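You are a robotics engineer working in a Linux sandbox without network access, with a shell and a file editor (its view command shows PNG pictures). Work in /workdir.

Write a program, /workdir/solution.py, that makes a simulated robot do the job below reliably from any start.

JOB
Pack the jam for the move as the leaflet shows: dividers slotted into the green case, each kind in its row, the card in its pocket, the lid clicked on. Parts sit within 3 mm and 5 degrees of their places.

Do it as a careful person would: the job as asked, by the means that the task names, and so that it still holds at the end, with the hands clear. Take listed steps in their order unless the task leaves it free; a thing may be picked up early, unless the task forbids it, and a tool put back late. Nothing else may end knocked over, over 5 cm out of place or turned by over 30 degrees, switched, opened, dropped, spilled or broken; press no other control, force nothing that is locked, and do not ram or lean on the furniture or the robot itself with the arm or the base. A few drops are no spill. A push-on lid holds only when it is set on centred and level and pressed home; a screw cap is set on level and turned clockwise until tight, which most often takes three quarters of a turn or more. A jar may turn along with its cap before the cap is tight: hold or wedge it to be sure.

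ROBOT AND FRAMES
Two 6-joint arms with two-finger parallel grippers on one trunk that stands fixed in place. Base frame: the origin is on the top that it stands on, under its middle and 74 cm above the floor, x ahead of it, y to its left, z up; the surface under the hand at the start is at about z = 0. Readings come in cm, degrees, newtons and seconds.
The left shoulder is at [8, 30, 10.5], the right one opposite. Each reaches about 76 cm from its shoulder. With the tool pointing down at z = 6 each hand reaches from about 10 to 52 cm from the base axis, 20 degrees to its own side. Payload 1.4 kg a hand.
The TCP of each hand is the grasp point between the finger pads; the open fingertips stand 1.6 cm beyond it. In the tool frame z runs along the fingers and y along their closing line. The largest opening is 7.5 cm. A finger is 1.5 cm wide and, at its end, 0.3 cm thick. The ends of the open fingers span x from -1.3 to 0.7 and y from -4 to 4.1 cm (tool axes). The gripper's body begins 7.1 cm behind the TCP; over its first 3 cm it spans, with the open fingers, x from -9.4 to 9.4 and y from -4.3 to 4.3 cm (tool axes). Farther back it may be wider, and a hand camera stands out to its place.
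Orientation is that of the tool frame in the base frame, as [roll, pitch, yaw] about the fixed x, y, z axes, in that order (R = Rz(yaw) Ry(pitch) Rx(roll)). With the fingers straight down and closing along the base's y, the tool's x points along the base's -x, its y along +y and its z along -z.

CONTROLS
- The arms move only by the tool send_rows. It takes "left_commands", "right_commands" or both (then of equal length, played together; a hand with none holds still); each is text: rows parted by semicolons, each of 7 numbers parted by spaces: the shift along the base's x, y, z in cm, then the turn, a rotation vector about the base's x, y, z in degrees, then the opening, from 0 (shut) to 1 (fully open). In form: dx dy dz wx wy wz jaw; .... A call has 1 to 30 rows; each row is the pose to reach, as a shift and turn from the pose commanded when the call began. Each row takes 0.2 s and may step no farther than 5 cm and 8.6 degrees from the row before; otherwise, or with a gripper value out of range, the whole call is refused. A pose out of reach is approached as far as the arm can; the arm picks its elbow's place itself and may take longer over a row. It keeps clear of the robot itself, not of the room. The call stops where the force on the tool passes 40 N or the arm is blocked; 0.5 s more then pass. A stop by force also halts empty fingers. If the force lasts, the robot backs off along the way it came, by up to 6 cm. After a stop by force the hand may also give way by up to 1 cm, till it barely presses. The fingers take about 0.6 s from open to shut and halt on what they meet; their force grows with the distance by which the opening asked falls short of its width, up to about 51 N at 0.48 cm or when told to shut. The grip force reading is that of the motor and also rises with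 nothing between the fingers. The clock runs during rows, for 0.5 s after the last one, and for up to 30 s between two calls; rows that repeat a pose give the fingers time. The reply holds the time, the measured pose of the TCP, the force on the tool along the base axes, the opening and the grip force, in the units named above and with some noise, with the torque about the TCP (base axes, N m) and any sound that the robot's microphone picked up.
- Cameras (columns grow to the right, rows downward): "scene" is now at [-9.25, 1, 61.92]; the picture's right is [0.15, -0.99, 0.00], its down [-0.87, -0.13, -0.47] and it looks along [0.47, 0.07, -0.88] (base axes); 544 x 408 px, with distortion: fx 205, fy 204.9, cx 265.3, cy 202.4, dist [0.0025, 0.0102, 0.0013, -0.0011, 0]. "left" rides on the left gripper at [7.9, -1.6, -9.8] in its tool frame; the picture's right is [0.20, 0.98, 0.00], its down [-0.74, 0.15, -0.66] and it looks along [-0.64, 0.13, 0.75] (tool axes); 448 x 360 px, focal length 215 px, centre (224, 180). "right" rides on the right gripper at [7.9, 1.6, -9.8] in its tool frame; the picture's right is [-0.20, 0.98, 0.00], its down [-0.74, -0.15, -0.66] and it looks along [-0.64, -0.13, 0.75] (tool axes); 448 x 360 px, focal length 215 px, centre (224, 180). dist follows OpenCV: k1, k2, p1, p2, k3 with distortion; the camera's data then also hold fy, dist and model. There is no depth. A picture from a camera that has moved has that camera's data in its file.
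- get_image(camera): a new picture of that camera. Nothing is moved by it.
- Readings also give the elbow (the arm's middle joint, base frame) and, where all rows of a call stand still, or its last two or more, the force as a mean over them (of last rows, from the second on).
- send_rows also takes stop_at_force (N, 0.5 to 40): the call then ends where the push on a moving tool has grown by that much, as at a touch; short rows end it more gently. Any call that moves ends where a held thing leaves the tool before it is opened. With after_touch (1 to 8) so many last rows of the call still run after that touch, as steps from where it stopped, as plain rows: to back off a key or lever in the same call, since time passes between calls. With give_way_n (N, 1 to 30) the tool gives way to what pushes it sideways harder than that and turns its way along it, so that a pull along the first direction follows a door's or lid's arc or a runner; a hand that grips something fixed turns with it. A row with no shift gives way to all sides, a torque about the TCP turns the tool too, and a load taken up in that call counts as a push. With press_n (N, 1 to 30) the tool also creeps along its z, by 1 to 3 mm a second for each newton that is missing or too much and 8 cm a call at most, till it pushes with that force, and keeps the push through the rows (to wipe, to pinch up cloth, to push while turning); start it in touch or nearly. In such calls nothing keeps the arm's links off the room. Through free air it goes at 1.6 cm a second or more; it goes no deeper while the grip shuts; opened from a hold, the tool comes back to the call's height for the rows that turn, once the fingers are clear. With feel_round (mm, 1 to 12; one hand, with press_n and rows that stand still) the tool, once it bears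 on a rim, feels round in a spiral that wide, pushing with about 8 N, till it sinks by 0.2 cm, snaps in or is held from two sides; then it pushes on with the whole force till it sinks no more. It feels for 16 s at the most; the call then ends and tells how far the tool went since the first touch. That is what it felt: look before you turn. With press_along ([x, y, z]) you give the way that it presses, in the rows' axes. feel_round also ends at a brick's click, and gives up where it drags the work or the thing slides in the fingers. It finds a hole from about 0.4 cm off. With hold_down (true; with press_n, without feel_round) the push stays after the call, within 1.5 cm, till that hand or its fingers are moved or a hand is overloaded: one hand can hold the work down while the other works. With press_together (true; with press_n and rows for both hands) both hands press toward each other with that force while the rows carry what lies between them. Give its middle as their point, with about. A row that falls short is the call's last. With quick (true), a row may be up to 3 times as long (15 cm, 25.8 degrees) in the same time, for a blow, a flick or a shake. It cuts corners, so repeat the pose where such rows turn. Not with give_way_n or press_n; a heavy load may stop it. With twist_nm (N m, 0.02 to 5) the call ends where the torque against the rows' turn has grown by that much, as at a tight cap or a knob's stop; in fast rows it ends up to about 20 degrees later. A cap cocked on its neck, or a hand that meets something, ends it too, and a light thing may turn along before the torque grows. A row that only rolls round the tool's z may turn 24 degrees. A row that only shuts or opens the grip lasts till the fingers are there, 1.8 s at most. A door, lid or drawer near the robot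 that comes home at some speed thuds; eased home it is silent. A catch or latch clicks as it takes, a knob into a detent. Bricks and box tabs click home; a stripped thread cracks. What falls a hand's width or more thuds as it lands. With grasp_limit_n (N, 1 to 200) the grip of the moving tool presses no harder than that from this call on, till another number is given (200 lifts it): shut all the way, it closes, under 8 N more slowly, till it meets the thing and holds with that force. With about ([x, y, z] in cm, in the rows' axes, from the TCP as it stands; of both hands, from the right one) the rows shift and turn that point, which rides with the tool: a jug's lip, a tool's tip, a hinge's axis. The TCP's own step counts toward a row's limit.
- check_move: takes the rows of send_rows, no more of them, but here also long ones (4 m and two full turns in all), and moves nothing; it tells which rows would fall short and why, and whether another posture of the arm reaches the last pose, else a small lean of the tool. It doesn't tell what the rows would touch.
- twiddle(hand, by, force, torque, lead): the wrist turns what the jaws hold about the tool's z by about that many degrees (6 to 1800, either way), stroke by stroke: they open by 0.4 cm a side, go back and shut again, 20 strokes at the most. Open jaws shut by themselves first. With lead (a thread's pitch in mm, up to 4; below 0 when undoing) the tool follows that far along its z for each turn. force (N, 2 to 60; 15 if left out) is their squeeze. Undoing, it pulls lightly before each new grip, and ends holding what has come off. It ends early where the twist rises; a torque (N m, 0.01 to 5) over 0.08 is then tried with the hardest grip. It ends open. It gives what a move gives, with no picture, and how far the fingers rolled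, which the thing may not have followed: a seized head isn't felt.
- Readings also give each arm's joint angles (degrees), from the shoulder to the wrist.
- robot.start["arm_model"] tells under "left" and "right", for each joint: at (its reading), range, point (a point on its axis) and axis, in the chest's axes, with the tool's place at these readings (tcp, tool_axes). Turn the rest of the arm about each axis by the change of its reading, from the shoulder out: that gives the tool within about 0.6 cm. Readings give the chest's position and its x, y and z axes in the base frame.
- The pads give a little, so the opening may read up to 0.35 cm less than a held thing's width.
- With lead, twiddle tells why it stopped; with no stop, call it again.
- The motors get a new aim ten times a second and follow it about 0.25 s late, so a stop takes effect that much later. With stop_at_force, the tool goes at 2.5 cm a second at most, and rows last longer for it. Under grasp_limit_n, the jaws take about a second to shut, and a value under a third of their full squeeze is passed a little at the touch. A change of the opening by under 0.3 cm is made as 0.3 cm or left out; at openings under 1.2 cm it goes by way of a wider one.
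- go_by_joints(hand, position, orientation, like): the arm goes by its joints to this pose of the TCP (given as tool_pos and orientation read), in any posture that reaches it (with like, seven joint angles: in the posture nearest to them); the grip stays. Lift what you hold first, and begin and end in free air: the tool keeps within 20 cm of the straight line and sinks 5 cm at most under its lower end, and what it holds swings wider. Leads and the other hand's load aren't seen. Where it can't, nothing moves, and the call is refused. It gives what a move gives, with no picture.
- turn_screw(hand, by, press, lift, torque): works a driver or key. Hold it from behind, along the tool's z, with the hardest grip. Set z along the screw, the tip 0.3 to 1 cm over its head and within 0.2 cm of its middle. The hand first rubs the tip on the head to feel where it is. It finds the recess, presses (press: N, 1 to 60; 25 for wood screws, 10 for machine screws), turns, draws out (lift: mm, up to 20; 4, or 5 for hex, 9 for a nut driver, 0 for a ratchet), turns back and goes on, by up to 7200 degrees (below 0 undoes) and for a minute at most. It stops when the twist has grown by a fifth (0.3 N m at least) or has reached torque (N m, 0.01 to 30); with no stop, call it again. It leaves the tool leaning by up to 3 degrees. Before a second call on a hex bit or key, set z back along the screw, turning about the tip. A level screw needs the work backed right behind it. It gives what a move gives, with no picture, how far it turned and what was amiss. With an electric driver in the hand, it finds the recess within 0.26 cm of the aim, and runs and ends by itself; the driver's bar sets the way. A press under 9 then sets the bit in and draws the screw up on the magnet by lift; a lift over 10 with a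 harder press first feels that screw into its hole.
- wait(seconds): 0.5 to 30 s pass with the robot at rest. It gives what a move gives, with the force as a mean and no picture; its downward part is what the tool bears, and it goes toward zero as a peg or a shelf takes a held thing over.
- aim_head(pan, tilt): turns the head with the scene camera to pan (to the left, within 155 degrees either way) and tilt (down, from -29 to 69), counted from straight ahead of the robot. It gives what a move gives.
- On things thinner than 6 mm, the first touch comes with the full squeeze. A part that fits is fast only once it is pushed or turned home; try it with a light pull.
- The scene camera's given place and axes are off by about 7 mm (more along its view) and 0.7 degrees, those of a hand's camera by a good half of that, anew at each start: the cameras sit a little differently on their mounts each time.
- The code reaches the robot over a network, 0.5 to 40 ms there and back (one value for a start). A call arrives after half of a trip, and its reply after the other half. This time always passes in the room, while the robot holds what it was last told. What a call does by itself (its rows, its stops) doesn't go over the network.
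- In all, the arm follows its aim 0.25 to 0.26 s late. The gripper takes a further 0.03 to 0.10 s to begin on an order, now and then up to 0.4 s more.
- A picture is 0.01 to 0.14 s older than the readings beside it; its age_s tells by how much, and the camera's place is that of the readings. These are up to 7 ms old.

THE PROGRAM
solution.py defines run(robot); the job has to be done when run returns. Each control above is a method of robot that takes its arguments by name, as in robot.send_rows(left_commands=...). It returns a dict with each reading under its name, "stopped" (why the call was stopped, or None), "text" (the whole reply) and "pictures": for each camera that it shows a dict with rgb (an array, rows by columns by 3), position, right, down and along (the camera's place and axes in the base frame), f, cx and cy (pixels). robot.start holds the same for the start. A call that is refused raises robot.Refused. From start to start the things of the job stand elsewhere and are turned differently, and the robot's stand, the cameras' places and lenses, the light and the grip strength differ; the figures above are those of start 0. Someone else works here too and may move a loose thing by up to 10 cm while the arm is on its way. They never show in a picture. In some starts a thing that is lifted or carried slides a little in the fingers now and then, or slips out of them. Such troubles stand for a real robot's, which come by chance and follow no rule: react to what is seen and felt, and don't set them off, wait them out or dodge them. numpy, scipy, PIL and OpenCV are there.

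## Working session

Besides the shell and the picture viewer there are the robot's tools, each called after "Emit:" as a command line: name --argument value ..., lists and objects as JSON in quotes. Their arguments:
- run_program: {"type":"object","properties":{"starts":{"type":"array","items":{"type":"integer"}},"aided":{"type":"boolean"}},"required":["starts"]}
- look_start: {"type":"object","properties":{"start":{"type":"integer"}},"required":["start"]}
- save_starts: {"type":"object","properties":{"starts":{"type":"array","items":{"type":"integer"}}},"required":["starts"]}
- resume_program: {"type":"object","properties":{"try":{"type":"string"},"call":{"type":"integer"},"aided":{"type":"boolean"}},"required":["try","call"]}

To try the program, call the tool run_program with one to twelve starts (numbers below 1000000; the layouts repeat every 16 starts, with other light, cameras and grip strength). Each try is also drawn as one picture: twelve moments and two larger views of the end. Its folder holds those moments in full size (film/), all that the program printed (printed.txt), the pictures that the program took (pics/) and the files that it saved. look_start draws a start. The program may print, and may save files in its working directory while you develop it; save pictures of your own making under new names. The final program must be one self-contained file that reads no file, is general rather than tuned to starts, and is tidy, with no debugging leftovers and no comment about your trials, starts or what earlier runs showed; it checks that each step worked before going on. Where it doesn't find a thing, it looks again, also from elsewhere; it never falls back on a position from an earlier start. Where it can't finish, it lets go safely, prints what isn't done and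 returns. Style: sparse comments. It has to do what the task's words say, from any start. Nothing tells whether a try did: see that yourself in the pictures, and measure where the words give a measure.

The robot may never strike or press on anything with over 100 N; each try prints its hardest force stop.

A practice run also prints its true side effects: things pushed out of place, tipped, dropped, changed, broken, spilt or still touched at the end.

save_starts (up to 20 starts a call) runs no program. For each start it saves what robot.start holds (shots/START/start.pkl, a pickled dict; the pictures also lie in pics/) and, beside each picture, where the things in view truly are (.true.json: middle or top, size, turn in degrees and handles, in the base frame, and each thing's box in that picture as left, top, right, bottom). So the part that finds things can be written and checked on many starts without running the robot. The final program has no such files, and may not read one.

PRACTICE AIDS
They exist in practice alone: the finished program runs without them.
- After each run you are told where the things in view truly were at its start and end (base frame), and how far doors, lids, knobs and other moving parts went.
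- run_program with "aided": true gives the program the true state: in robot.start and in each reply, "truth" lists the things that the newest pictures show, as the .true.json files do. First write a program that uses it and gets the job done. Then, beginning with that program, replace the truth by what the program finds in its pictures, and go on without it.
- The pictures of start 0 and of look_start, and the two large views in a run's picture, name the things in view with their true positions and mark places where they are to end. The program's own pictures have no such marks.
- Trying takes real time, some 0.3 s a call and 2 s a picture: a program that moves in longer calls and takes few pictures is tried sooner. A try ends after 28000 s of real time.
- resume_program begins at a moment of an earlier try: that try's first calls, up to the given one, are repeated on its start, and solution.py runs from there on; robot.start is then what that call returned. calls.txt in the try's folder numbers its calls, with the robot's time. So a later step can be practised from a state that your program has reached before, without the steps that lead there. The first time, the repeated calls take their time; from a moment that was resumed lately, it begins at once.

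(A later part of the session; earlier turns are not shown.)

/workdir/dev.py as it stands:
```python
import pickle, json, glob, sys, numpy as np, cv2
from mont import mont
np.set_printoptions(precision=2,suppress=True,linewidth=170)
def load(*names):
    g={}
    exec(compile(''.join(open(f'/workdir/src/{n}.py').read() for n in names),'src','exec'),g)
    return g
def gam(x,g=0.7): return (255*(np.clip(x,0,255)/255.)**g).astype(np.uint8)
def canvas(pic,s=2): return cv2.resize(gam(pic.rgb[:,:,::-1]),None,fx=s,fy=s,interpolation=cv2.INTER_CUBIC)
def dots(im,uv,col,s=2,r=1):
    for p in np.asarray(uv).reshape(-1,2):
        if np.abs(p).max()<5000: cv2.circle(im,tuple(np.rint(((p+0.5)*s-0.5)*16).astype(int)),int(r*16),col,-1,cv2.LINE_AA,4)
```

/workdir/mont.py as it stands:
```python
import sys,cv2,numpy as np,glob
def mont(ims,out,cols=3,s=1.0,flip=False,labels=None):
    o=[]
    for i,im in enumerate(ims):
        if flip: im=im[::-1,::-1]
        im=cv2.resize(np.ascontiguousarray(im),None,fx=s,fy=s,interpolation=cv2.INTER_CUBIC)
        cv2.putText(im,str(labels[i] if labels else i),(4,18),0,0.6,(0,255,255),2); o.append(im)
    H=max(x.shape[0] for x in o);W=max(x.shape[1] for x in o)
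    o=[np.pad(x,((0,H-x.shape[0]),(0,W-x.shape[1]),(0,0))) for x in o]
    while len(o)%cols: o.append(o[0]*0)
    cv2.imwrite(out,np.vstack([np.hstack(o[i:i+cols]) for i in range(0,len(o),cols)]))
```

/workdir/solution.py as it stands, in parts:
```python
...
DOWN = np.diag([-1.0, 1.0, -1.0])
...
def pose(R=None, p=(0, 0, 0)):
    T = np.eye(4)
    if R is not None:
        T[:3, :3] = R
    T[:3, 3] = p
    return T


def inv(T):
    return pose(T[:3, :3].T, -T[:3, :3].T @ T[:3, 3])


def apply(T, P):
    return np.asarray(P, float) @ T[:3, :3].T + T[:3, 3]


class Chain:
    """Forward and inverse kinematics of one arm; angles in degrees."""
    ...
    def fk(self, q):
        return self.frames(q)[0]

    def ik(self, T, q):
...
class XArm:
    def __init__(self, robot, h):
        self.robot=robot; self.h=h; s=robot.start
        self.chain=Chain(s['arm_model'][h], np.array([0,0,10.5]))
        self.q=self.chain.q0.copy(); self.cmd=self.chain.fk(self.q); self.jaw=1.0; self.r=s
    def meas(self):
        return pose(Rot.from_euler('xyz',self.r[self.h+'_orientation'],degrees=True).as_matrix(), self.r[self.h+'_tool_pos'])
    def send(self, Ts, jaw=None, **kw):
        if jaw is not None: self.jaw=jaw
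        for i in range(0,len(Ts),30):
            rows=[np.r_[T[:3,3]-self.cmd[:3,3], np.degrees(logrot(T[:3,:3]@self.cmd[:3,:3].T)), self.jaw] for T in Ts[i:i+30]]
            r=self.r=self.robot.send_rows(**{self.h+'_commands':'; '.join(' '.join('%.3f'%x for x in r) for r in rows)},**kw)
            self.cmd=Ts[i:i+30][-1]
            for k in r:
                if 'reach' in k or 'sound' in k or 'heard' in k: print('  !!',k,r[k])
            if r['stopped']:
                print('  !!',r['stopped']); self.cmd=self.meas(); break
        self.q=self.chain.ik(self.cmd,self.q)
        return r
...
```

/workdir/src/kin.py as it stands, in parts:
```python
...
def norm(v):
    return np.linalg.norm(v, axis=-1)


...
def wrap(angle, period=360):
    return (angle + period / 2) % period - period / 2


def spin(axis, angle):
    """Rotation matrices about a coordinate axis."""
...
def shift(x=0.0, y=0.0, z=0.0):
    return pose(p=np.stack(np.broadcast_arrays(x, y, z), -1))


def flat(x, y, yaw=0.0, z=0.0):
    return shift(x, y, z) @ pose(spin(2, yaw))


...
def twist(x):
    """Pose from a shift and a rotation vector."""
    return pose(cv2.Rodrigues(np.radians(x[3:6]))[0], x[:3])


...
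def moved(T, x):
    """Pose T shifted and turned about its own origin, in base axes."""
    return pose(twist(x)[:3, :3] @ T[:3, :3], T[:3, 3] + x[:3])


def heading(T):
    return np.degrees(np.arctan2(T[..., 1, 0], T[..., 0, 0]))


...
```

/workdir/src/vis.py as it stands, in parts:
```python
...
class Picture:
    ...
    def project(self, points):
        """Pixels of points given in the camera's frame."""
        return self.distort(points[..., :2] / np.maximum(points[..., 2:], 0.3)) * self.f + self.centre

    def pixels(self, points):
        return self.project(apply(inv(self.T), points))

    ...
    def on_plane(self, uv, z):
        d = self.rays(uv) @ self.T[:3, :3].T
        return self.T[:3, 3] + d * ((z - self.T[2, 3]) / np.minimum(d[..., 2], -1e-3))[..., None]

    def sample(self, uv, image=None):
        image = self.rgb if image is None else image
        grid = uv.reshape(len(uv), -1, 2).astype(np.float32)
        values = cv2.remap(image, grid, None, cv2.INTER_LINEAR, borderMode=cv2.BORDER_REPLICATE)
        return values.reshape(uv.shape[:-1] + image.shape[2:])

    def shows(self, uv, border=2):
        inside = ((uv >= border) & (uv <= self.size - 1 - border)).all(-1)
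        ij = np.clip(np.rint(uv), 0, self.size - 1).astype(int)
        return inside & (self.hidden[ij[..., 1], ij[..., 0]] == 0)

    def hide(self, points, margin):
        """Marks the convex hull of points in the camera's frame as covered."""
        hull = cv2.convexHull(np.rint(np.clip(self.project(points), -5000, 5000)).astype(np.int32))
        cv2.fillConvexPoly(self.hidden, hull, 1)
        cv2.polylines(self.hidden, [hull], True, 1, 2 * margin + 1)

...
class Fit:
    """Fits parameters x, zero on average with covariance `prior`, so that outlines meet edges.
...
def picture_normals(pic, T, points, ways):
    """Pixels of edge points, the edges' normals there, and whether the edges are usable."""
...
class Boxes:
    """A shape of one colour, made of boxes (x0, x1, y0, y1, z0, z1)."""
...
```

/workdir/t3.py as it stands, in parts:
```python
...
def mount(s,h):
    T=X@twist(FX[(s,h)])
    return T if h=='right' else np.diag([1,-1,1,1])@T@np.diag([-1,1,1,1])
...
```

```bash
cd /workdir; cat >> src/vis.py <<'E'


class Round:
    """A jar: cylinders (radius, z0, z1) on one axis, the last of them the cap."""

    def __init__(self, cylinders, key):
        self.radius, self.z0, self.z1 = np.array(cylinders, float).T
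        self.key = key

    def depth(self, T, rays):
        origin, d = inv(T)[:3, 3], rays @ T[:3, :3]
        a, b = (d[:, :2] ** 2).sum(1)[:, None] + 1e-12, (d[:, :2] @ origin[:2])[:, None]
        room = b * b - a * (origin[:2] @ origin[:2] - self.radius ** 2)
        root = np.sqrt(np.maximum(room, 0))
        ends = [(z - origin[2]) / (d[:, 2:] + 1e-12) for z in (self.z0, self.z1)]
        near = np.maximum((-b - root) / a, np.minimum(*ends))
        far = np.minimum((-b + root) / a, np.maximum(*ends))
        return np.where((room > 0) & (near < far) & (near > 0), near, np.inf).min(1)

    def outline(self, pic, T):
        eye = inv(T)[:3, 3]
        out = spin(2, np.arange(0, 360, 6))[:, :, 0]
        points = out * self.radius[-1] + UP * self.z1[-1]
        far = out @ eye < self.radius[-1]
        uv, n, ok = picture_normals(pic, T, points, np.cross(UP, out))
        n *= np.sign((n * (uv - pic.project(apply(T, UP * self.z1[-1])))).sum(1))[:, None]
        return [(self.key, points[ok & far], n[ok & far])]
E
cat > src/things.py <<'E'


# ---------------------------------------------------------------- the things of the job

FLOOR, RIM, CELL, POCKET = 0.4, 5.2, 5.9, -10.27
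JAR_TOP, LID_TOP, HANDLE_TOP, LID_SEAT = 6.8, 3.6, 5.6, 4.35
RACK_FLOOR, RACK_TOP = 0.8, 2.2


def frame(inner, outer, z0, z1):
    return [(-outer, outer, inner, outer, z0, z1), (-outer, outer, -outer, -inner, z0, z1),
            (inner, outer, -outer, outer, z0, z1), (-outer, -inner, -outer, outer, z0, z1)]


def sheet(length, z0, z1):
    return -length / 2, length / 2, -0.15, 0.15, z0, z1


CASE = Boxes(frame(8.7, 8.95, 0, RIM) + frame(8.95, 9.6, 4.05, 4.33) + frame(8.95, 9.19, 4.33, 4.85)
             + [(-8.95, 8.95, -8.95, 8.95, 0, FLOOR), (-3.6, 3.6, -10.72, -8.95, 0, 2.9)], green,
             usable=lambda p: p[:, 2] > 0.5,
             crease=lambda p: (np.abs(p[:, :2]).max(1) < 8.71) & (p[:, 2] > 5))
RACK = Boxes([(-5, 5, -7.5, 7.5, 0, RACK_TOP)], None)
SHAPES = {'case': CASE, 'rack': RACK,
          'white divider': Boxes([sheet(17.2, 0, 4.4)], pale),
          'blue divider': Boxes([sheet(17.2, 0, 4.4)], blue),
          'card': Boxes([sheet(6.4, 0, 6.8)], red, 0.3),
          'lid': Boxes([(-3, 3, -0.7, 0.7, LID_TOP, HANDLE_TOP)], green, 0.3)}
KINDS = {'cherry jar': red, 'peach jar': yellow, 'fig jar': purple}
SHAPES.update({name: Round([(2.45, 0, 5.6), (2.25, 5.6, JAR_TOP)], key) for name, key in KINDS.items()})

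# The room a thing takes: blocks of half length, half width, height and rounding of the plan.
BULK = {'case': [(9.6, 9.6, 4.85, 0), (8.95, 8.95, RIM, 0), (3.6, 10.7, 3, 0)],
        'rack': [(5, 7.5, RACK_TOP, 0)],
        'white divider': [(8.6, 0.15, 4.4, 0)], 'blue divider': [(8.6, 0.15, 4.4, 0)],
        'card': [(3.2, 0.15, 6.8, 0)],
        'lid': [(9.6, 9.6, LID_TOP, 0), (3, 0.7, HANDLE_TOP, 0)],
        **dict.fromkeys(KINDS, [(0, 0, 5.7, 2.45), (0, 0, JAR_TOP, 2.25)])}


def skin(block):
    """Points round the foot and the top of a block."""
    a, b, height, radius = block
    if radius:
        plan = spin(2, np.arange(0, 360, 30))[:, :, 0] * radius
    else:
        xs, ys = (np.linspace(-h, h, int(h / 1.2) + 2) for h in (a, b))
        plan = np.array([(x, y, 0) for x in xs for y in ys if x in xs[[0, -1]] or y in ys[[0, -1]]])
    return np.vstack([plan, plan + UP * height])


def distance(points, T, block):
    a, b, height, radius = block
    p = (points - T[:3, 3]) @ T[:3, :3]
    x, y, z = np.abs(p[..., 0]) - a, np.abs(p[..., 1]) - b, np.abs(p[..., 2] - height / 2) - height / 2
    plan = np.hypot(np.maximum(x, 0), np.maximum(y, 0)) + np.minimum(np.maximum(x, y), 0) - radius
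    return np.hypot(np.maximum(plan, 0), np.maximum(z, 0)) + np.minimum(np.maximum(plan, z), 0)


class Belief:
    """One Gaussian over the arms' errors and the places of the things on the table."""

    def __init__(self):
        self.x, self.P = np.zeros(0), np.zeros((0, 0))

    def add(self, mean, sigma):
        slot = len(self.x) + np.arange(len(mean))
        self.x, self.P = np.r_[self.x, mean], np.pad(self.P, (0, len(mean)))
        self.loosen(slot, sigma)
        return slot

    def loosen(self, slot, sigma):
        self.P[slot, slot] += np.square(sigma)

    def fade(self, slot, keep, sigma):
        self.x[slot] *= keep
        self.P[slot] *= keep
        self.P[:, slot] *= keep
        self.loosen(slot, np.multiply(sigma, np.sqrt(1 - keep ** 2)))

    def update(self, G, prior, fit):
        gain = self.P @ G.T @ np.linalg.inv(prior)
        self.x = self.x + gain @ fit.x
        self.P = self.P - gain @ (prior - fit.cov) @ gain.T
        self.P = (self.P + self.P.T) / 2


class Thing:
    """Stands on the table, or rides at `local` on a carrier: the rack, the case or a hand."""

    def __init__(self, belief, name):
        self.belief, self.name, self.shape, self.bulk = belief, name, SHAPES[name], BULK[name]
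        self.skin = skin(self.bulk[0])
        self.slot = belief.add(np.zeros(3), np.ones(3))
        self.carrier, self.local, self.known = None, None, False

    @property
    def T(self):
        return self.carrier.T @ self.local if self.carrier else flat(*self.belief.x[self.slot])

    @property
    def xy(self):
        return self.T[:2, 3]

    def stand(self, T, sigma):
        self.belief.fade(self.slot, 0.0, sigma)
        self.belief.x[self.slot] = T[0, 3], T[1, 3], heading(T)
        self.carrier, self.known = None, True

    def ride(self, carrier, local):
        self.carrier, self.local, self.known = carrier, local, True
E
cat > src/arm.py <<'E'


# ---------------------------------------------------------------- arms

class Trouble(Exception):
    pass


def fingers(points, width):
    """Points of the +y finger, given from its pad, on both fingers."""
    points = np.add(points, [0, width / 2, 0])
    return np.vstack([points, points * [1, -1, 1]])


class Arm:
    """Moves one arm. Joint angles q are as read; poses are the best guess of the true ones."""
    FRICTION = np.array([0.25, 0.25, 0.3, 0.3, 0.35, 0.45])
    PLAY = np.array([0.14, 0, 0, 0, 0.06, 0.03])
    RIPPLE = np.array([0.07, 0.08, 0.1, 0.15, 0.12, 0.15])
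    MOUNT = pose(Rotation.from_matrix([[-0.2028, -0.7385, -0.643], [0.9792, -0.153, -0.1332],
                                       [0, -0.6567, 0.7541]]).as_matrix(), [7.86, 1.62, -9.72])
    FINGER = np.array([(0.57, 0.28, 1.52), (0.6, 0.75, -1.23), (0.62, 2.53, -5.5), (0.62, 2.53, -7),
                       (0.32, 0.01, 1.55), (-0.98, -0.03, 0.97), (-5.67, 0.28, -4.22)])
    FINGER_SKIN = np.array([(0.45, 0.28, 1.5), (0.45, 0, 1.5), (-1, 0.35, 0.95), (0.6, 0.5, 0.2), (0.6, 0.75, -1.2),
                            (0.6, 1.3, -2.6), (0.6, 1.9, -4), (0.6, 2.5, -5.5), (-2, 0.5, -0.2), (-3.2, 0.8, -1.5),
                            (-4.4, 1.3, -2.9), (-5.7, 1.8, -4.2), (-2.5, 2, -4.5)])
    BODY = np.array([(x, y, -8.2, 2.2) for x in (-1.5, -7) for y in (-4, 0, 4)]
                    + [(-4.4, 0, -11.5, 4.5), (-4.4, 0, -16, 4), (3, 0, -11.5, 1.5)])

    def __init__(self, world, name):
        self.world, self.name, self.belief = world, name, world.belief
        self.chain = Chain(world.robot.start['arm_model'][name])
        self.slot = self.belief.add(np.r_[np.zeros(12), 0.3, 0.15, 0.9, np.zeros(6)],
                                    np.r_[[4] * 6, [0.5] * 9, self.RIPPLE])
        self.mount = self.MOUNT
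        if name == 'left':
            self.mount = np.diag([1, -1, 1, 1]) @ self.MOUNT @ np.diag([-1, 1, 1, 1])
        self.read(world.robot.start)
        self.aim, self.command, self.q_seen = self.chain.fk(self.q), self.q, self.q
        self.jaw, self.slack, self.held, self.calibrated = 1.0, np.zeros(6), None, False

    def read(self, reply):
        R = Rotation.from_euler('xyz', reply[self.name + '_orientation'], degrees=True).as_matrix()
        self.q = self.chain.ik(pose(R, reply[self.name + '_tool_pos']))
        self.width, self.force = reply[self.name + '_width'], np.array(reply[self.name + '_force'])

    # The true joint angles differ from the readings by offsets, slopes, sag and a local ripple.

    def error(self, q, x=None):
        x = self.belief.x[self.slot] if x is None else x
        T, joints = self.chain.links(q)
        reach = norm((joints - self.chain.base)[..., :2])
        mass = 0.82 * reach[..., 3] + 0.18 * norm((T[..., :3, 3] - self.chain.base)[..., :2])
        lever = np.stack([mass + 0.6 * reach[..., 1], mass - reach[..., 1], mass - reach[..., 2]], -1)
        sag = (x[..., 12:15] * lever / [40, 25, 8]) @ np.eye(6)[1:4]
        return x[..., :6] + x[..., 6:12] * (q - [0, 10, 90, 70, 0, 0]) / 60 + sag + x[..., 15:]

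    def true_q(self, x=None):
        return self.q + self.error(self.q, x) - self.PLAY * self.slack

    @property
    def T(self):
        return self.chain.fk(self.true_q())

    def forward(self, q):
        return self.chain.links(q + self.error(q))

    def solve(self, T):
        q = self.chain.ik(T)
        return q - self.error(q - self.belief.x[self.slot[:6]])

    def solve_leaning(self, T, pivot, margin=1.5, most=45):
        """Joint angles for poses T, leant outward about `pivot` (tool frame) as far as reach needs."""
        point = T[..., :3, :3] @ pivot + T[..., :3, 3]
        away = point - self.chain.base
        bearing = spin(2, np.degrees(np.arctan2(away[..., 1], away[..., 0])))[..., None, :, :]
        leans = most * np.linspace(0, 1, 16) ** 2
        R = bearing @ spin(1, -leans) @ np.swapaxes(bearing, -1, -2) @ T[..., None, :3, :3]
        q = self.solve(pose(R, point[..., None, :] - R @ pivot))
        ok = self.chain.margin(q) > margin
        first = ok.argmax(-1)
        return (np.take_along_axis(q, first[..., None, None], -2)[..., 0, :],
                np.where(ok.any(-1), leans[first], np.inf))

    def spheres(self, q, width):
        """Centres and radii for the hand, then the same for the upper arm and the forearm."""
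        T, joints = self.forward(q)
        tips = fingers(self.FINGER_SKIN, width)
        hand = np.vstack([np.c_[tips, np.zeros(len(tips))], self.BODY, np.r_[self.mount[:3, 3] + [0.4, 0, -0.8], 1.9]])
        steps = np.linspace(0, 1, 5)[:, None]
        links = np.concatenate([joints[..., i:i + 1, :] * (1 - steps) + joints[..., i + 1:i + 2, :] * steps
                                for i in (0, 1)], -2)
        return apply(T, hand[:, :3]), hand[:, 3], links, 4.5

    def clearance(self, q, width=None, ignore=(), load=None):
        """Least distance of the arm and its load (points in the tool frame) from everything else."""
        hand, radii, links, thickness = self.spheres(q, self.width if width is None else width)
        if load is not None:
            hand = np.concatenate([hand, apply(self.forward(q)[0], load)], -2)
            radii = np.r_[radii, np.zeros(len(load))]
        own = norm(hand[..., None, :] - links[..., None, :4, :]).min(-1) - thickness - 1
        room = np.minimum(self.world.room(hand, ignore, self), own) - radii
        far = self.world.room(links[..., 3:, :], self.world.things, self) - thickness
        return np.minimum(room.min(-1), far.min(-1))

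    def load(self):
        return apply(self.held.local, self.held.skin) if self.held else None

    # Motion

    def send(self, path, **options):
        """Commands rows of joint angles; returns why the robot stopped short, if it did."""
        path = np.clip(path, self.chain.lo + 0.3, self.chain.hi - 0.3)
        for part in np.array_split(path, -(-len(path) // 20)):
            poses, before = self.chain.fk(part), self.q
            rows = np.c_[gap(self.aim, poses), np.full(len(part), self.jaw)]
            text = '; '.join(' '.join('%.3f' % value for value in row) for row in rows)
            reply = self.world.robot.send_rows(**{self.name + '_commands': text}, **options)
            self.world.note(reply)
            for step in np.diff(np.vstack([before, part[:-3], self.q]), axis=0):
                self.slack = np.clip(self.slack + step / np.maximum(self.PLAY, 0.05), -1, 1)
            stop = reply['stopped'] or next((key for key in reply if 'out of reach' in key), None)
            if stop:
                self.aim, self.command = self.chain.fk(self.q), self.q
                return stop
            self.aim, self.command = poses[-1], part[-1]
        return None

    def follow(self, waypoints, speed=3.5, **options):
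        """Eases through joint waypoints, leading each joint by its friction."""
        knots = np.vstack([self.command, waypoints])
        fine = np.linspace(0, len(knots) - 1, 30 * len(knots))
        dense = np.stack([np.interp(fine, np.arange(len(knots)), column) for column in knots.T], 1)
        poses = self.chain.fk(dense)
        steps = gap(poses[:-1], poses[1:])
        length = np.r_[0, np.cumsum(np.maximum(norm(steps[:, :3]), norm(steps[:, 3:]) / 1.8) / speed + 1e-9)]
        rows = np.arange(int(length[-1]) + 3)
        pace = np.cumsum(np.minimum(np.minimum(rows + 1, len(rows) - rows), 2.5))
        path = np.stack([np.interp(pace / pace[-1] * length[-1], length, column) for column in dense.T], 1)
        trend = path - np.vstack([self.q, self.q, self.q, path])[:len(path)]
        return self.send(path + (self.FRICTION + self.PLAY) * np.tanh(trend / 0.1), **options)

    def line(self, T, pivot=np.zeros(3), speed=2.0, **options):
        """Takes `pivot` (tool frame) straight to its place at pose T, leaning only where it must."""
        start = self.T @ pose(p=pivot)
        step = gap(start, T @ pose(p=pivot))
        parts = np.linspace(0, 1, int(norm(step[:3]) + norm(step[3:]) / 5) + 2)[1:]
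        poses = np.array([moved(start, step * part) for part in parts]) @ pose(p=-pivot)
        path, lean = self.solve_leaning(poses, pivot)
        if np.isinf(lean).any():
            raise Trouble('the %s arm is at the end of its reach' % self.name)
        return self.follow(path, speed, **options)

    def settle(self, T, pivot=np.zeros(3), within=0.05, tries=4):
        """Works against the joints' friction until the readings put the tool at T."""
        goal = self.solve_leaning(T, pivot)[0]
        if norm(gap(self.chain.fk(self.q), self.chain.fk(goal)) / [1, 1, 1, 3, 3, 3]) > 0.6:
            self.line(T, pivot)
        bias = np.zeros(6)
        for attempt in range(tries + 1):
            miss = goal - (self.q - self.PLAY * self.slack)
            off = gap(self.chain.fk(goal - miss) @ pose(p=pivot), self.chain.fk(goal) @ pose(p=pivot))
            size = norm(off * [1, 1, 0.6, 0.1, 0.1, 0.13])
            if size < within or attempt == tries:
                return size
            bias += np.clip(0.7 * miss, -0.5, 0.5) * (attempt > 0)
            command = goal + bias + (self.FRICTION + self.PLAY) * np.tanh(miss / 0.12)
            self.send(np.array([(command + self.command) / 2, command]))

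    def travel(self, goal):
        """Goes to joint angles by the shortest of some lifted routes that keeps clear."""
        def lifted(q, height, pull):
            T = self.forward(q)[0]
            inward = (self.chain.base - T[:3, 3]) * [1, 1, 0]
            T = pose(p=UP * height + inward * (pull - 28 * pull / norm(inward))) @ T
            via, lean = self.solve_leaning(T, np.zeros(3), 3)
            return via if np.isfinite(lean) else q

        best, load, ignore = (-np.inf, None), self.load(), [self.held]
        ends = self.clearance(np.array([self.q, goal]), None, ignore, load)
        for height, pull in [(0, 0), (2, 0), (4, 0), (3, 0.5), (7, 0), (7, 0.5), (7, 1), (12, 0), (12, 1), (17, 1)]:
            knots = np.array([self.q, lifted(self.q, height, pull), lifted(goal, height, pull), goal])
            path = np.vstack([np.linspace(a, b, n) for a, b, n in zip(knots, knots[1:], (6, 40, 6))])
            tips = self.forward(path)[0][:, :3, 3]
            wanted = np.minimum(2.0, np.minimum(ends[0] - 0.2 + 0.2 * norm(tips - tips[0]),
                                                ends[1] - 0.2 + 0.2 * norm(tips - tips[-1])))
            spare = (self.clearance(path, None, ignore, load) - wanted).min()
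            if spare > best[0]:
                best = spare, knots
            if spare >= 0:
                break
        if best[0] < -1.2:
            raise Trouble('the %s arm has no free way' % self.name)
        stop = self.follow(best[1][1:], 3.0 if self.held else 4.0)
        if stop:
            raise Trouble('the %s arm was stopped: %s' % (self.name, stop))

    def open_to(self, width):
        self.jaw = min(width / 7.5, 1.0)
        self.send(np.array([self.command] * 2))

    def park(self, bearing=100):
        goal = self.solve(flat(*self.chain.base[:2], bearing * self.chain.side) @ pose(DOWN, (24, 0, 14)))
        goal = np.clip(goal, self.chain.lo + 3, self.chain.hi - 3)
        if np.abs(goal - self.q).max() > 8:
            self.travel(goal)

    # The hand camera

    def calibrate_camera(self):
        """Finds how the camera sits on its mount from the fingers' edges at three openings."""
        start, prior, x = self.mount, np.diag([0.35, 0.35, 0.5, 0.35, 0.35, 0.35]) ** 2, np.zeros(6)
        near = -self.chain.side
        for width in (7.5, 4.2, 1.6):
            self.open_to(width)
            pic = self.world.picture(self.name)
            edges = [(a, b, n, side) for a, b, n in ((0, 1, 12), (1, 2, 24)) for side in (1, -1)]
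            edges += [(6, 5, 24, -near), (5, 4, 3, -near)] * (width > 3.5) + [(6, 5, 24, near)] * (width > 7)
            points, ways = [], []
            for a, b, n, side in edges:
                a, b = (self.FINGER[[a, b]] + [0, self.width / 2, 0]) * [1, side, 1]
                points.append(a + np.linspace(0.12, 0.88, n)[:, None] * (b - a))
                ways.append(np.tile((b - a) / norm(b - a) * side * near, (n, 1)))
            points, ways = np.vstack(points), np.vstack(ways)

            def place(y):
                return inv(start @ twist(x + y))

            fit = Fit(pic, lambda y: [(dark, points, picture_normals(pic, place(y), points, ways)[1] * near)],
                      place, prior, (25, 20, 14, 10, 5, 3, 2) if not x.any() else (6, 3, 2))
            if fit.share > 0.5:
                x, prior = x + fit.x, fit.cov + np.eye(6) * 1e-5
        self.mount = start @ twist(x)
        return x.any()

    def look(self):
        """A picture from the hand, with the gripper masked."""
        pic = self.world.picture(self.name)
        self.belief.fade(self.slot[15:], 0.9 * np.exp(-norm(self.q - self.q_seen) / 30), self.RIPPLE)
        self.q_seen, pic.T, pic.arm = self.q, self.T @ self.mount, self
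        pic.hidden[283:] = 1
        F = self.FINGER
        for part in ([F[0], F[1], F[4], F[5], F[0] * [1, 0, 1], F[1] * [1, 0, 1], F[5] + [0, 0.35, 0], (-3, 0, -1.3)],
                     [F[1], F[2], F[3], F[6], F[1] * [1, 0, 1], F[3] * [1, 0, 1], (-3, 0, -1.3), (-5.7, 1.5, -5)]):
            for finger in np.split(fingers(part, self.width), 2):
                pic.hide(apply(inv(self.mount), finger), 2)
        return pic
E
cat > src/world.py <<'E'


# ---------------------------------------------------------------- finding things

class World:
    def __init__(self, robot):
        self.robot, self.belief, self.heard = robot, Belief(), ''
        self.arms = [Arm(self, name) for name in ('left', 'right')]
        self.case, self.rack, self.lid = (Thing(self.belief, name) for name in ('case', 'rack', 'lid'))
        self.plates = [Thing(self.belief, name) for name in ['white divider'] * 2 + ['blue divider'] * 2 + ['card']]
        for i, plate in enumerate(self.plates):
            plate.ride(self.rack, shift(0, 6 - 3 * i, RACK_FLOOR))
        self.jars = [Thing(self.belief, name) for name in KINDS for _ in range(3)]
        self.things = [self.case, self.rack, self.lid] + self.plates + self.jars
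        self.leaflet = (46.0, 0.0, 70.0)

    def note(self, reply):
        for arm in self.arms:
            arm.read(reply)

    def picture(self, camera):
        return Picture(self.robot.get_image(camera=camera)['pictures'][camera])

    def present(self):
        return [t for t in self.things if t.known and (t.carrier is not self.rack or self.rack.known)]

    def room(self, points, ignore=(), arm=None):
        """Distance of points from the table, the fixtures, the things and the other arm."""
        x, y, half = self.leaflet
        blocks = [(np.eye(4), (0, 0, 10, 5.5)), (shift(-1), (0, 0, 70, 4)),
                  (shift(x, y) @ pose(spin(1, 25)) @ shift(15), (15, half, 36, 0))]
        blocks += [(pose(p=a.chain.base), (0, 0, 10, 5)) for a in self.arms]
        blocks += [(t.T, block) for t in self.present() if t not in ignore for block in t.bulk]
        room = points[..., 2]
        for T, block in blocks:
            room = np.minimum(room, distance(points, T, block))
        for other in self.arms:
            if arm and other is not arm:
                hand, radii, links, thickness = other.spheres(other.q, other.width)
                centres = np.vstack([hand[radii > 1.5], links])
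                sizes = np.r_[radii[radii > 1.5], [thickness] * len(links)]
                room = np.minimum(room, (norm(points[..., None, :] - centres) - sizes - 1).min(-1))
        return room

    def outlines(self, pic, thing, T):
        """Edges of a thing at pose T in the camera, less those that other things cover or blur."""
        frame_of = inv(thing.T)
        near = [(t, T @ frame_of @ t.T) for t in self.present()
                if norm(t.xy - thing.xy) < 30 and (t is thing or not isinstance(t.carrier, Arm))]
        parts = [(t, To) for t, To in near if t is thing or (thing is self.rack and t.carrier is thing)]
        groups = []
        for part, Tp in parts:
            for key, points, n in part.shape.outline(pic, Tp) if part.shape.key else []:
                P = apply(Tp, points)
                uv, free = pic.project(P), np.ones(len(P), bool)
                rays = pic.rays(np.vstack([uv - 2 * n, uv + 2 * n]))
                for other, To in near:
                    if other is not part:
                        depth = other.shape.depth(To, rays).reshape(2, -1).min(0)
                        free &= depth > (1e9 if other.shape.key is key else P[:, 2])
                groups.append((key, apply(inv(T), P[free]), n[free]))
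        return groups

    def measure(self, pic, thing, reaches=(8, 4, 2, 2), start=None):
        """Fits a thing on the table in a hand's picture; returns the fit and a way to accept it."""
        arm, belief = pic.arm, self.belief
        x = belief.x[arm.slot]
        camera = arm.T @ arm.mount
        G = np.zeros((9, len(belief.x)))
        G[:6, arm.slot] = gap(camera, arm.chain.fk(arm.true_q(x + np.eye(len(x)) * 1e-3)) @ arm.mount).T * 1e3
        G[6:, thing.slot] = np.eye(3)
        prior = G @ belief.P @ G.T + np.diag([0.03] * 3 + [0.2, 0.2, 0.08] + [0.01] * 3) ** 2
        at = belief.x[thing.slot]

        def place(y):
            return inv(moved(camera, y[:6])) @ flat(*(at + y[6:]))

        def accept():
            belief.update(G, prior, fit)
            pic.T = arm.T @ arm.mount

        first = None if start is None else np.r_[np.zeros(6), start[:2, 3] - at[:2], wrap(heading(start) - at[2])]
        fit = Fit(pic, lambda y: self.outlines(pic, thing, place(y)), place, prior, reaches, first)
        return fit, accept

    def search(self, pic, thing, around, span, step, turns):
        """The place near `around` where the thing's colour best stops at its outline, and a score."""
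        offsets = np.arange(-span, span + 1e-6, step)
        grid = np.stack(np.meshgrid(offsets, offsets, [0]), -1).reshape(-1, 1, 3)
        best, keys = (-1.0, around), {}
        for turn in turns:
            T = around @ flat(0, 0, turn)
            total, count = np.zeros(len(grid)), np.zeros(len(grid))
            for key, points, n in self.outlines(pic, thing, inv(pic.T) @ T):
                if key is bright or not len(points):
                    continue
                P = apply(T, points)
                margin = 1 + 0.6 * step * pic.f[0] / norm(P - pic.T[:3, 3])[:, None]
                inside, outside = (pic.pixels(pic.on_plane(pic.pixels(P) + s * margin * n, P[:, 2]) + grid)
                                   for s in (-1, 1))
                image = keys.setdefault(key, key(pic.rgb).astype(np.float32))
                seen = pic.shows(inside) & pic.shows(outside)
                total += ((pic.sample(inside, image) - pic.sample(outside, image)) * seen).sum(1)
                count += seen.sum(1)
            score = total / np.maximum(count, max(0.8 * count[len(grid) // 2], 12))
            if score.max() > best[0]:
                best = score.max(), pose(p=grid[score.argmax(), 0]) @ T
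        return best
E
cat > src/dbg.py <<'E'


import pickle, time
np.set_printoptions(precision=2, suppress=True, linewidth=170)
LOG = []
def truth_pose(t):
    T = flat(*t['centre'][:2], t['yaw'], t['foot_top_z'][0])
    return T @ shift(0, .6) if t['name'] == 'jam case' else T
def keep(w, tag, pic=None, **more):
    LOG.append(dict(tag=tag, pic=pic, **more))
E
cat > src/ex3.py <<'E'
def run(robot):
    t0=time.time(); w=World(robot); L,R=w.arms; log=[]
    for a in w.arms: print('mount',a.calibrate_camera(),gap(Arm.MOUNT,a.mount)[:3])
    for a in w.arms: a.park()
    tr={}
    for pan in (45,0,-45):
        r=robot.aim_head(pan=pan,tilt=58); r=robot.get_image(camera='scene'); log.append(dict(tag='scene',shot=r['pictures']['scene'],q=[a.q for a in w.arms],truth=r['truth']))
        for t in r['truth']: tr[(t['name'],tuple(t['centre']))]=t
    tr=list(tr.values()); get=lambda n:[t for t in tr if n in t['name']]
    w.case.stand(truth_pose(get('case')[0]),(.05,.05,.4)); w.lid.stand(truth_pose(get('lid')[0]),(.05,.05,.4))
    w.rack.stand(truth_pose(get('block')[0])@flat(0,0,90),(.05,.05,.4))
    for j,t in zip(w.jars,get('cherry')+get('peach')+get('fig')): j.stand(truth_pose(t),(.05,.05,1))
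    print(len(tr),[p.xy for p in w.plates],[t['centre'] for t in get('divider')])
    def view(a,tag,thing,dist,height,lean,turn,fit=True):
        d=thing.xy-a.chain.base[:2]; b=np.degrees(np.arctan2(d[1],d[0]))+turn
        T=flat(*thing.xy,b)@pose(spin(1,-lean)@DOWN,(-dist,0,height)); q,ln=a.solve_leaning(T,np.zeros(3),4)
        if np.isinf(ln) or a.clearance(q)<(1 if tag!='case' else 3): print('skip',tag); return
        a.travel(q); pic=a.look(); out=''
        if tag=='case':
            start=None
            if not a.calibrated: sc,start=w.search(pic,w.case,w.case.T,5,.5,range(-9,10,3)); out='search %.2f'%sc
            f,ok=w.measure(pic,w.case,(8,4,2,2) if a.calibrated else (20,12,6,3,2,2),start); ok(); a.calibrated=True
            print(a.name,f.x[:6],'%.2f %d'%(f.share,f.count),out,'lag',a.q-q)
        log.append(dict(tag=tag,pic=pic,T=thing.T,tool=a.T,w=a.width))
    for a in w.arms:
        if norm(w.case.xy-a.chain.base[:2])<53:
            for v in [(0,14,0,0),(-3,13,5,60),(-3,13,5,-60),(-6,16,25,0),(4,13,-15,0),(-2,12,0,-100),(-2,12,0,100)]: view(a,'case',w.case,*v)
            print(w.belief.x[a.slot])
            if a is R:
                for v in [(-2,11,0,0),(0,12,0,60),(0,12,0,-60),(6,10,10,90),(6,10,10,-90),(8,10,0,0)]: view(a,'lid',w.lid,*v)
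                a.open_to(7.5)
                for v in [(-2,12,0,0),(9,11,0,-80),(9,11,0,80),(12,8,10,90),(12,8,10,-90),(8,11,0,30)]: view(a,'rack',w.rack,*v)
            else:
                a.open_to(7.5)
                for j in sorted(w.jars,key=lambda j:abs(norm(j.xy-a.chain.base[:2])-30))[:4]:
                    for v in [(-2,11,0,0),(0,10,20,0),(5,10,0,40),(6,6,10,-40)]: view(a,j.name,j,*v)
            T=a.T
            for d in [(.3,0,0),(0,.3,0),(-.1,-.1,0),(0,0,1),(.05,-.1,0)]:
                T=shift(*d)@T; c=robot.wait(seconds=.5)['clock']; s=a.settle(T); print('settle %.3f'%s,gap(T,a.T),'%.1f'%(robot.wait(seconds=.5)['clock']-c))
            a.park()
    for l in log:
        if 'pic' in l: l['pic']={k:(v.astype(np.uint8) if k=='rgb' else v) for k,v in vars(l['pic']).items() if k!='arm'}
    pickle.dump(dict(log=log,tr=tr),open('log.pkl','wb')); print('real',time.time()-t0)
E
cat src/{kin,vis,things,arm,world,dbg,ex3}.py > solution.py; python -c "import solution"
```

```text
(no output)
```

Emit:
run_program --starts '[6,12]' --aided true

```text
start 6: the program crashed; ended at 19 s after 20 calls; force stops 0; side effects: none; picture: runs/008_start6/film.png
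truly, at the start (base frame, cm): jam case middle [21.6, 2.7, 2.6], turned -1.0 degrees; white divider middle [31.2, -12.9, 3.0], turned 158.0 degrees; blue divider middle [28.9, -18.4, 3.0], turned 158.0 degrees; white divider middle [30.0, -15.6, 3.0], turned 158.0 degrees; blue divider middle [27.7, -21.2, 3.0], turned 158.0 degrees; fragile card middle [26.6, -24.0, 4.2], turned 158.0 degrees; cherry jam jar middle [53.7, 48.6, 3.4], turned 113.0 degrees; cherry jam jar middle [30.9, 23.9, 3.4], turned 53.0 degrees; cherry jam jar middle [37.6, -2.5, 3.4], turned 7.0 degrees; peach jam jar middle [16.1, 47.3, 3.4], turned 14.0 degrees; peach jam jar middle [35.8, 11.4, 3.4], turned -11.0 degrees; peach jam jar middle [24.5, 47.5, 3.4], turned -55.0 degrees; fig jam jar middle [45.8, 14.1, 3.4], turned -169.0 degrees; fig jam jar middle [16.1, 23.0, 3.4], turned -130.0 degrees; fig jam jar middle [42.3, 34.7, 3.4], turned 3.0 degrees; clear lid middle [39.6, -44.9, 2.8], turned 150.0 degrees
truly, at the end (base frame, cm): jam case middle [21.6, 2.7, 2.6], turned -1.0 degrees; white divider middle [31.2, -12.9, 3.0], turned 158.0 degrees; blue divider middle [28.9, -18.4, 3.0], turned 158.0 degrees; white divider middle [30.0, -15.6, 3.0], turned 158.0 degrees; blue divider middle [27.7, -21.2, 3.0], turned 158.0 degrees; fragile card middle [26.6, -24.0, 4.2], turned 158.0 degrees; cherry jam jar middle [53.7, 48.6, 3.4], turned 113.0 degrees; cherry jam jar middle [30.9, 23.9, 3.4], turned 53.0 degrees; cherry jam jar middle [37.6, -2.5, 3.4], turned 7.0 degrees; peach jam jar middle [35.8, 11.4, 3.4], turned -11.0 degrees; fig jam jar middle [45.8, 14.1, 3.4], turned -169.0 degrees; fig jam jar middle [16.1, 23.0, 3.4], turned -130.0 degrees; fig jam jar middle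 [42.3, 34.7, 3.4], turned 3.0 degrees; clear lid middle [39.6, -44.9, 2.8], turned 150.0 degrees
mount True [-0.78 -3.18  0.44]
mount True [0.19 0.33 0.04]
Traceback (most recent call last):
  File "solution.py", line 865, in run
    w.rack.stand(truth_pose(get('block')[0])@flat(0,0,90),(.05,.05,.4))
                            ~~~~~~~~~~~~^^^
IndexError: list index out of range

start 12: the program ran to its end; ended at 224 s after 169 calls; force stops 0; side effects: none; picture: runs/008_start12/film.png
truly, at the start (base frame, cm): jam case middle [30.8, -1.0, 2.6], turned -1.0 degrees; white divider middle [23.4, -15.0, 3.0], turned 175.0 degrees; blue divider middle [22.9, -20.9, 3.0], turned 175.0 degrees; white divider middle [23.2, -17.9, 3.0], turned 175.0 degrees; blue divider middle [22.6, -23.9, 3.0], turned 175.0 degrees; fragile card middle [22.3, -26.9, 4.2], turned 175.0 degrees; cherry jam jar middle [29.4, 21.0, 3.4], turned 129.0 degrees; cherry jam jar middle [18.3, 18.6, 3.4], turned -166.0 degrees; cherry jam jar middle [34.5, 29.4, 3.4], turned -64.0 degrees; peach jam jar middle [43.7, 29.7, 3.4], turned -126.0 degrees; peach jam jar middle [19.9, 26.3, 3.4], turned 78.0 degrees; peach jam jar middle [33.5, 38.4, 3.4], turned -8.0 degrees; fig jam jar middle [24.5, 48.6, 3.4], turned 90.0 degrees; fig jam jar middle [37.3, 48.9, 3.4], turned -77.0 degrees; clear lid middle [42.5, -41.5, 2.8], turned -13.0 degrees; slotted block middle [22.9, -20.9, 1.1], turned -95.0 degrees
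truly, at the end (base frame, cm): jam case middle [30.8, -1.0, 2.6], turned -1.0 degrees; white divider middle [23.4, -15.0, 3.0], turned 175.0 degrees; blue divider middle [22.9, -20.9, 3.0], turned 175.0 degrees; white divider middle [23.2, -17.9, 3.0], turned 175.0 degrees; blue divider middle [22.6, -23.9, 3.0], turned 175.0 degrees; fragile card middle [22.3, -26.9, 4.2], turned 175.0 degrees; cherry jam jar middle [29.4, 21.0, 3.4], turned 129.0 degrees; cherry jam jar middle [18.3, 18.6, 3.4], turned -166.0 degrees; cherry jam jar middle [34.5, 29.4, 3.4], turned -64.0 degrees; peach jam jar middle [43.7, 29.7, 3.4], turned -126.0 degrees; peach jam jar middle [19.9, 26.3, 3.4], turned 78.0 degrees; fig jam jar middle [24.5, 48.6, 3.4], turned 90.0 degrees; fig jam jar middle [19.0, 37.9, 3.4], turned 179.0 degrees; clear lid middle [42.5, -41.5, 2.8], turned -13.0 degrees; slotted block middle [22.9, -20.9, 1.1], turned -95.0 degrees
unt True [ 0.21 -2.87 -0.32]
mount True [-0.07  0.03 -0.17]
17 [array([ 23.42, -14.92]), array([ 23.16, -17.91]), array([ 22.9, -20.9]), array([ 22.64, -23.89]), array([ 22.38, -26.88])] [[23.4, -15.0, 3.0], [22.9, -20.9, 3.0], [23.2, -17.9, 3.0], [22.6, -23.9, 3.0]]
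left [-0.85 -0.3  -0.01 -0.96  0.5   3.26] 0.85 155 search 0.93 lag [-0.3  -0.68  0.83 -0.06  0.19 -0.08]
left [0.07 0.15 0.05 0.   0.08 0.04] 0.80 130  lag [ 0.03 -0.22  0.48 -0.13 -0.24 -0.56]
left [ 0.   -0.   -0.08  0.17 -0.09  0.25] 0.94 152  lag [-0.31 -0.1   0.34 -0.39  0.11 -0.09]
left [ 0.09  0.01  0.02 -0.08 -0.4  -0.16] 0.74 84  lag [ 0.2   0.25 -0.05 -0.1  -0.17 -0.15]
left [ 0.03 -0.08 -0.03 -0.1  -0.15  0.23] 0.93 137  lag [-0.27 -0.31  0.54 -0.15  0.27 -0.14]
left [ 0.04 -0.01 -0.01  0.04 -0.09  0.16] 0.82 144  lag [-0.18  0.14 -0.04 -0.17 -0.1   0.29]
left [ 0.21 -0.    0.18 -0.16 -0.29  0.53] 0.77 132  lag [ 0.21 -0.08  0.39 -0.14 -0.1  -0.26]
[ 0.46 -1.32  1.73 -1.08  0.69 -3.18  0.36  0.08 -0.37  0.11 -0.02 -0.09  0.3   0.11  0.89  0.06 -0.08 -0.09 -0.04 -0.01 -0.1 ]
skip cherry jar
skip cherry jar
settle 0.191 [-0.08  0.15  0.07  0.16  0.31 -0.41] 4.7
settle 0.091 [ 0.04  0.04  0.05 -0.04 -0.06 -0.52] 4.7
settle 0.069 [-0.    0.06  0.01  0.03 -0.11 -0.21] 4.7
settle 0.025 [ 0.02 -0.01  0.02 -0.07  0.06  0.03] 4.9
settle 0.090 [-0.04 -0.06  0.01 -0.29  0.1  -0.32] 4.6
right [-0.47  0.07 -0.22  3.06  0.55  0.17] 0.76 136 search 0.91 lag [ 0.32 -0.13  0.11  0.3  -0.27  0.22]
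right [ 0.01  0.02 -0.15  0.15 -0.01 -0.08] 0.78 123  lag [ 0.09  0.21 -0.49  0.45 -0.24 -0.11]
right [ 0.09 -0.08  0.05 -0.22  0.08 -0.08] 0.84 136  lag [-0.37  0.19 -0.17  0.11  0.2  -0.1 ]
right [ 0.1  -0.04  0.01  0.03 -0.51  0.14] 0.77 109  lag [ 0.12  0.33  0.09  0.26 -0.35 -0.31]
right [ 0.02  0.05  0.07  0.18 -0.13 -0.05] 0.88 129  lag [-0.35  0.01  0.39 -0.18  0.23  0.24]
right [ 0.07 -0.02  0.18  0.23 -0.04 -0.25] 0.88 147  lag [-0.42  0.08 -0.2   0.16 -0.05  0.08]
right [-0.01  0.09 -0.13  0.12  0.09 -0.11] 0.78 133  lag [ 0.25 -0.11 -0.08  0.19  0.01 -0.2 ]
[-0.49 -2.32  2.85 -3.06 -2.64 -0.21  0.51  0.2  -0.38  0.03  0.04 -0.1   0.43  0.18  0.88  0.01  0.07  0.03 -0.12 -0.07  0.07]
skip rack
skip rack
settle 0.050 [ 0.02  0.02 -0.    0.01 -0.02  0.31] 4.7
settle 0.072 [-0.01  0.01  0.03 -0.05  0.36  0.43] 4.7
settle 0.124 [-0.11  0.02  0.03 -0.08  0.22  0.34] 4.6
settle 0.056 [-0.    0.03 -0.04  0.09 -0.14 -0.29] 5.8
settle 0.049 [-0.04  0.03 -0.01 -0.15  0.09 -0.  ] 3.8
real 186.232257604599
```

```bash
cd /workdir; cat > t5.py <<'E'
from dev import *
D=pickle.load(open('runs/008_start12/log.pkl','rb'))
print([l['tag'] for l in D['log']])
J=[l for l in D['log'] if 'jar' in l['tag']]
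mont([gam(l['pic']['rgb'][:290,60:390,::-1]) for l in J[:12]],'v/a.png',4,1.5)
J=[l for l in D['log'] if l['tag'] in('lid','rack')]
mont([gam(l['pic']['rgb'][:300,:,::-1]) for l in J[:12]],'v/b.png',3,1.4)
E
python t5.py
```

```text
['scene', 'scene', 'scene', 'case', 'case', 'case', 'case', 'case', 'case', 'case', 'peach jar', 'peach jar', 'peach jar', 'peach jar', 'cherry jar', 'cherry jar', 'cherry jar', 'fig jar', 'fig jar', 'fig jar', 'fig jar', 'cherry jar', 'cherry jar', 'cherry jar', 'case', 'case', 'case', 'case', 'case', 'case', 'case', 'lid', 'lid', 'lid', 'lid', 'lid', 'lid', 'rack', 'rack', 'rack', 'rack']
```

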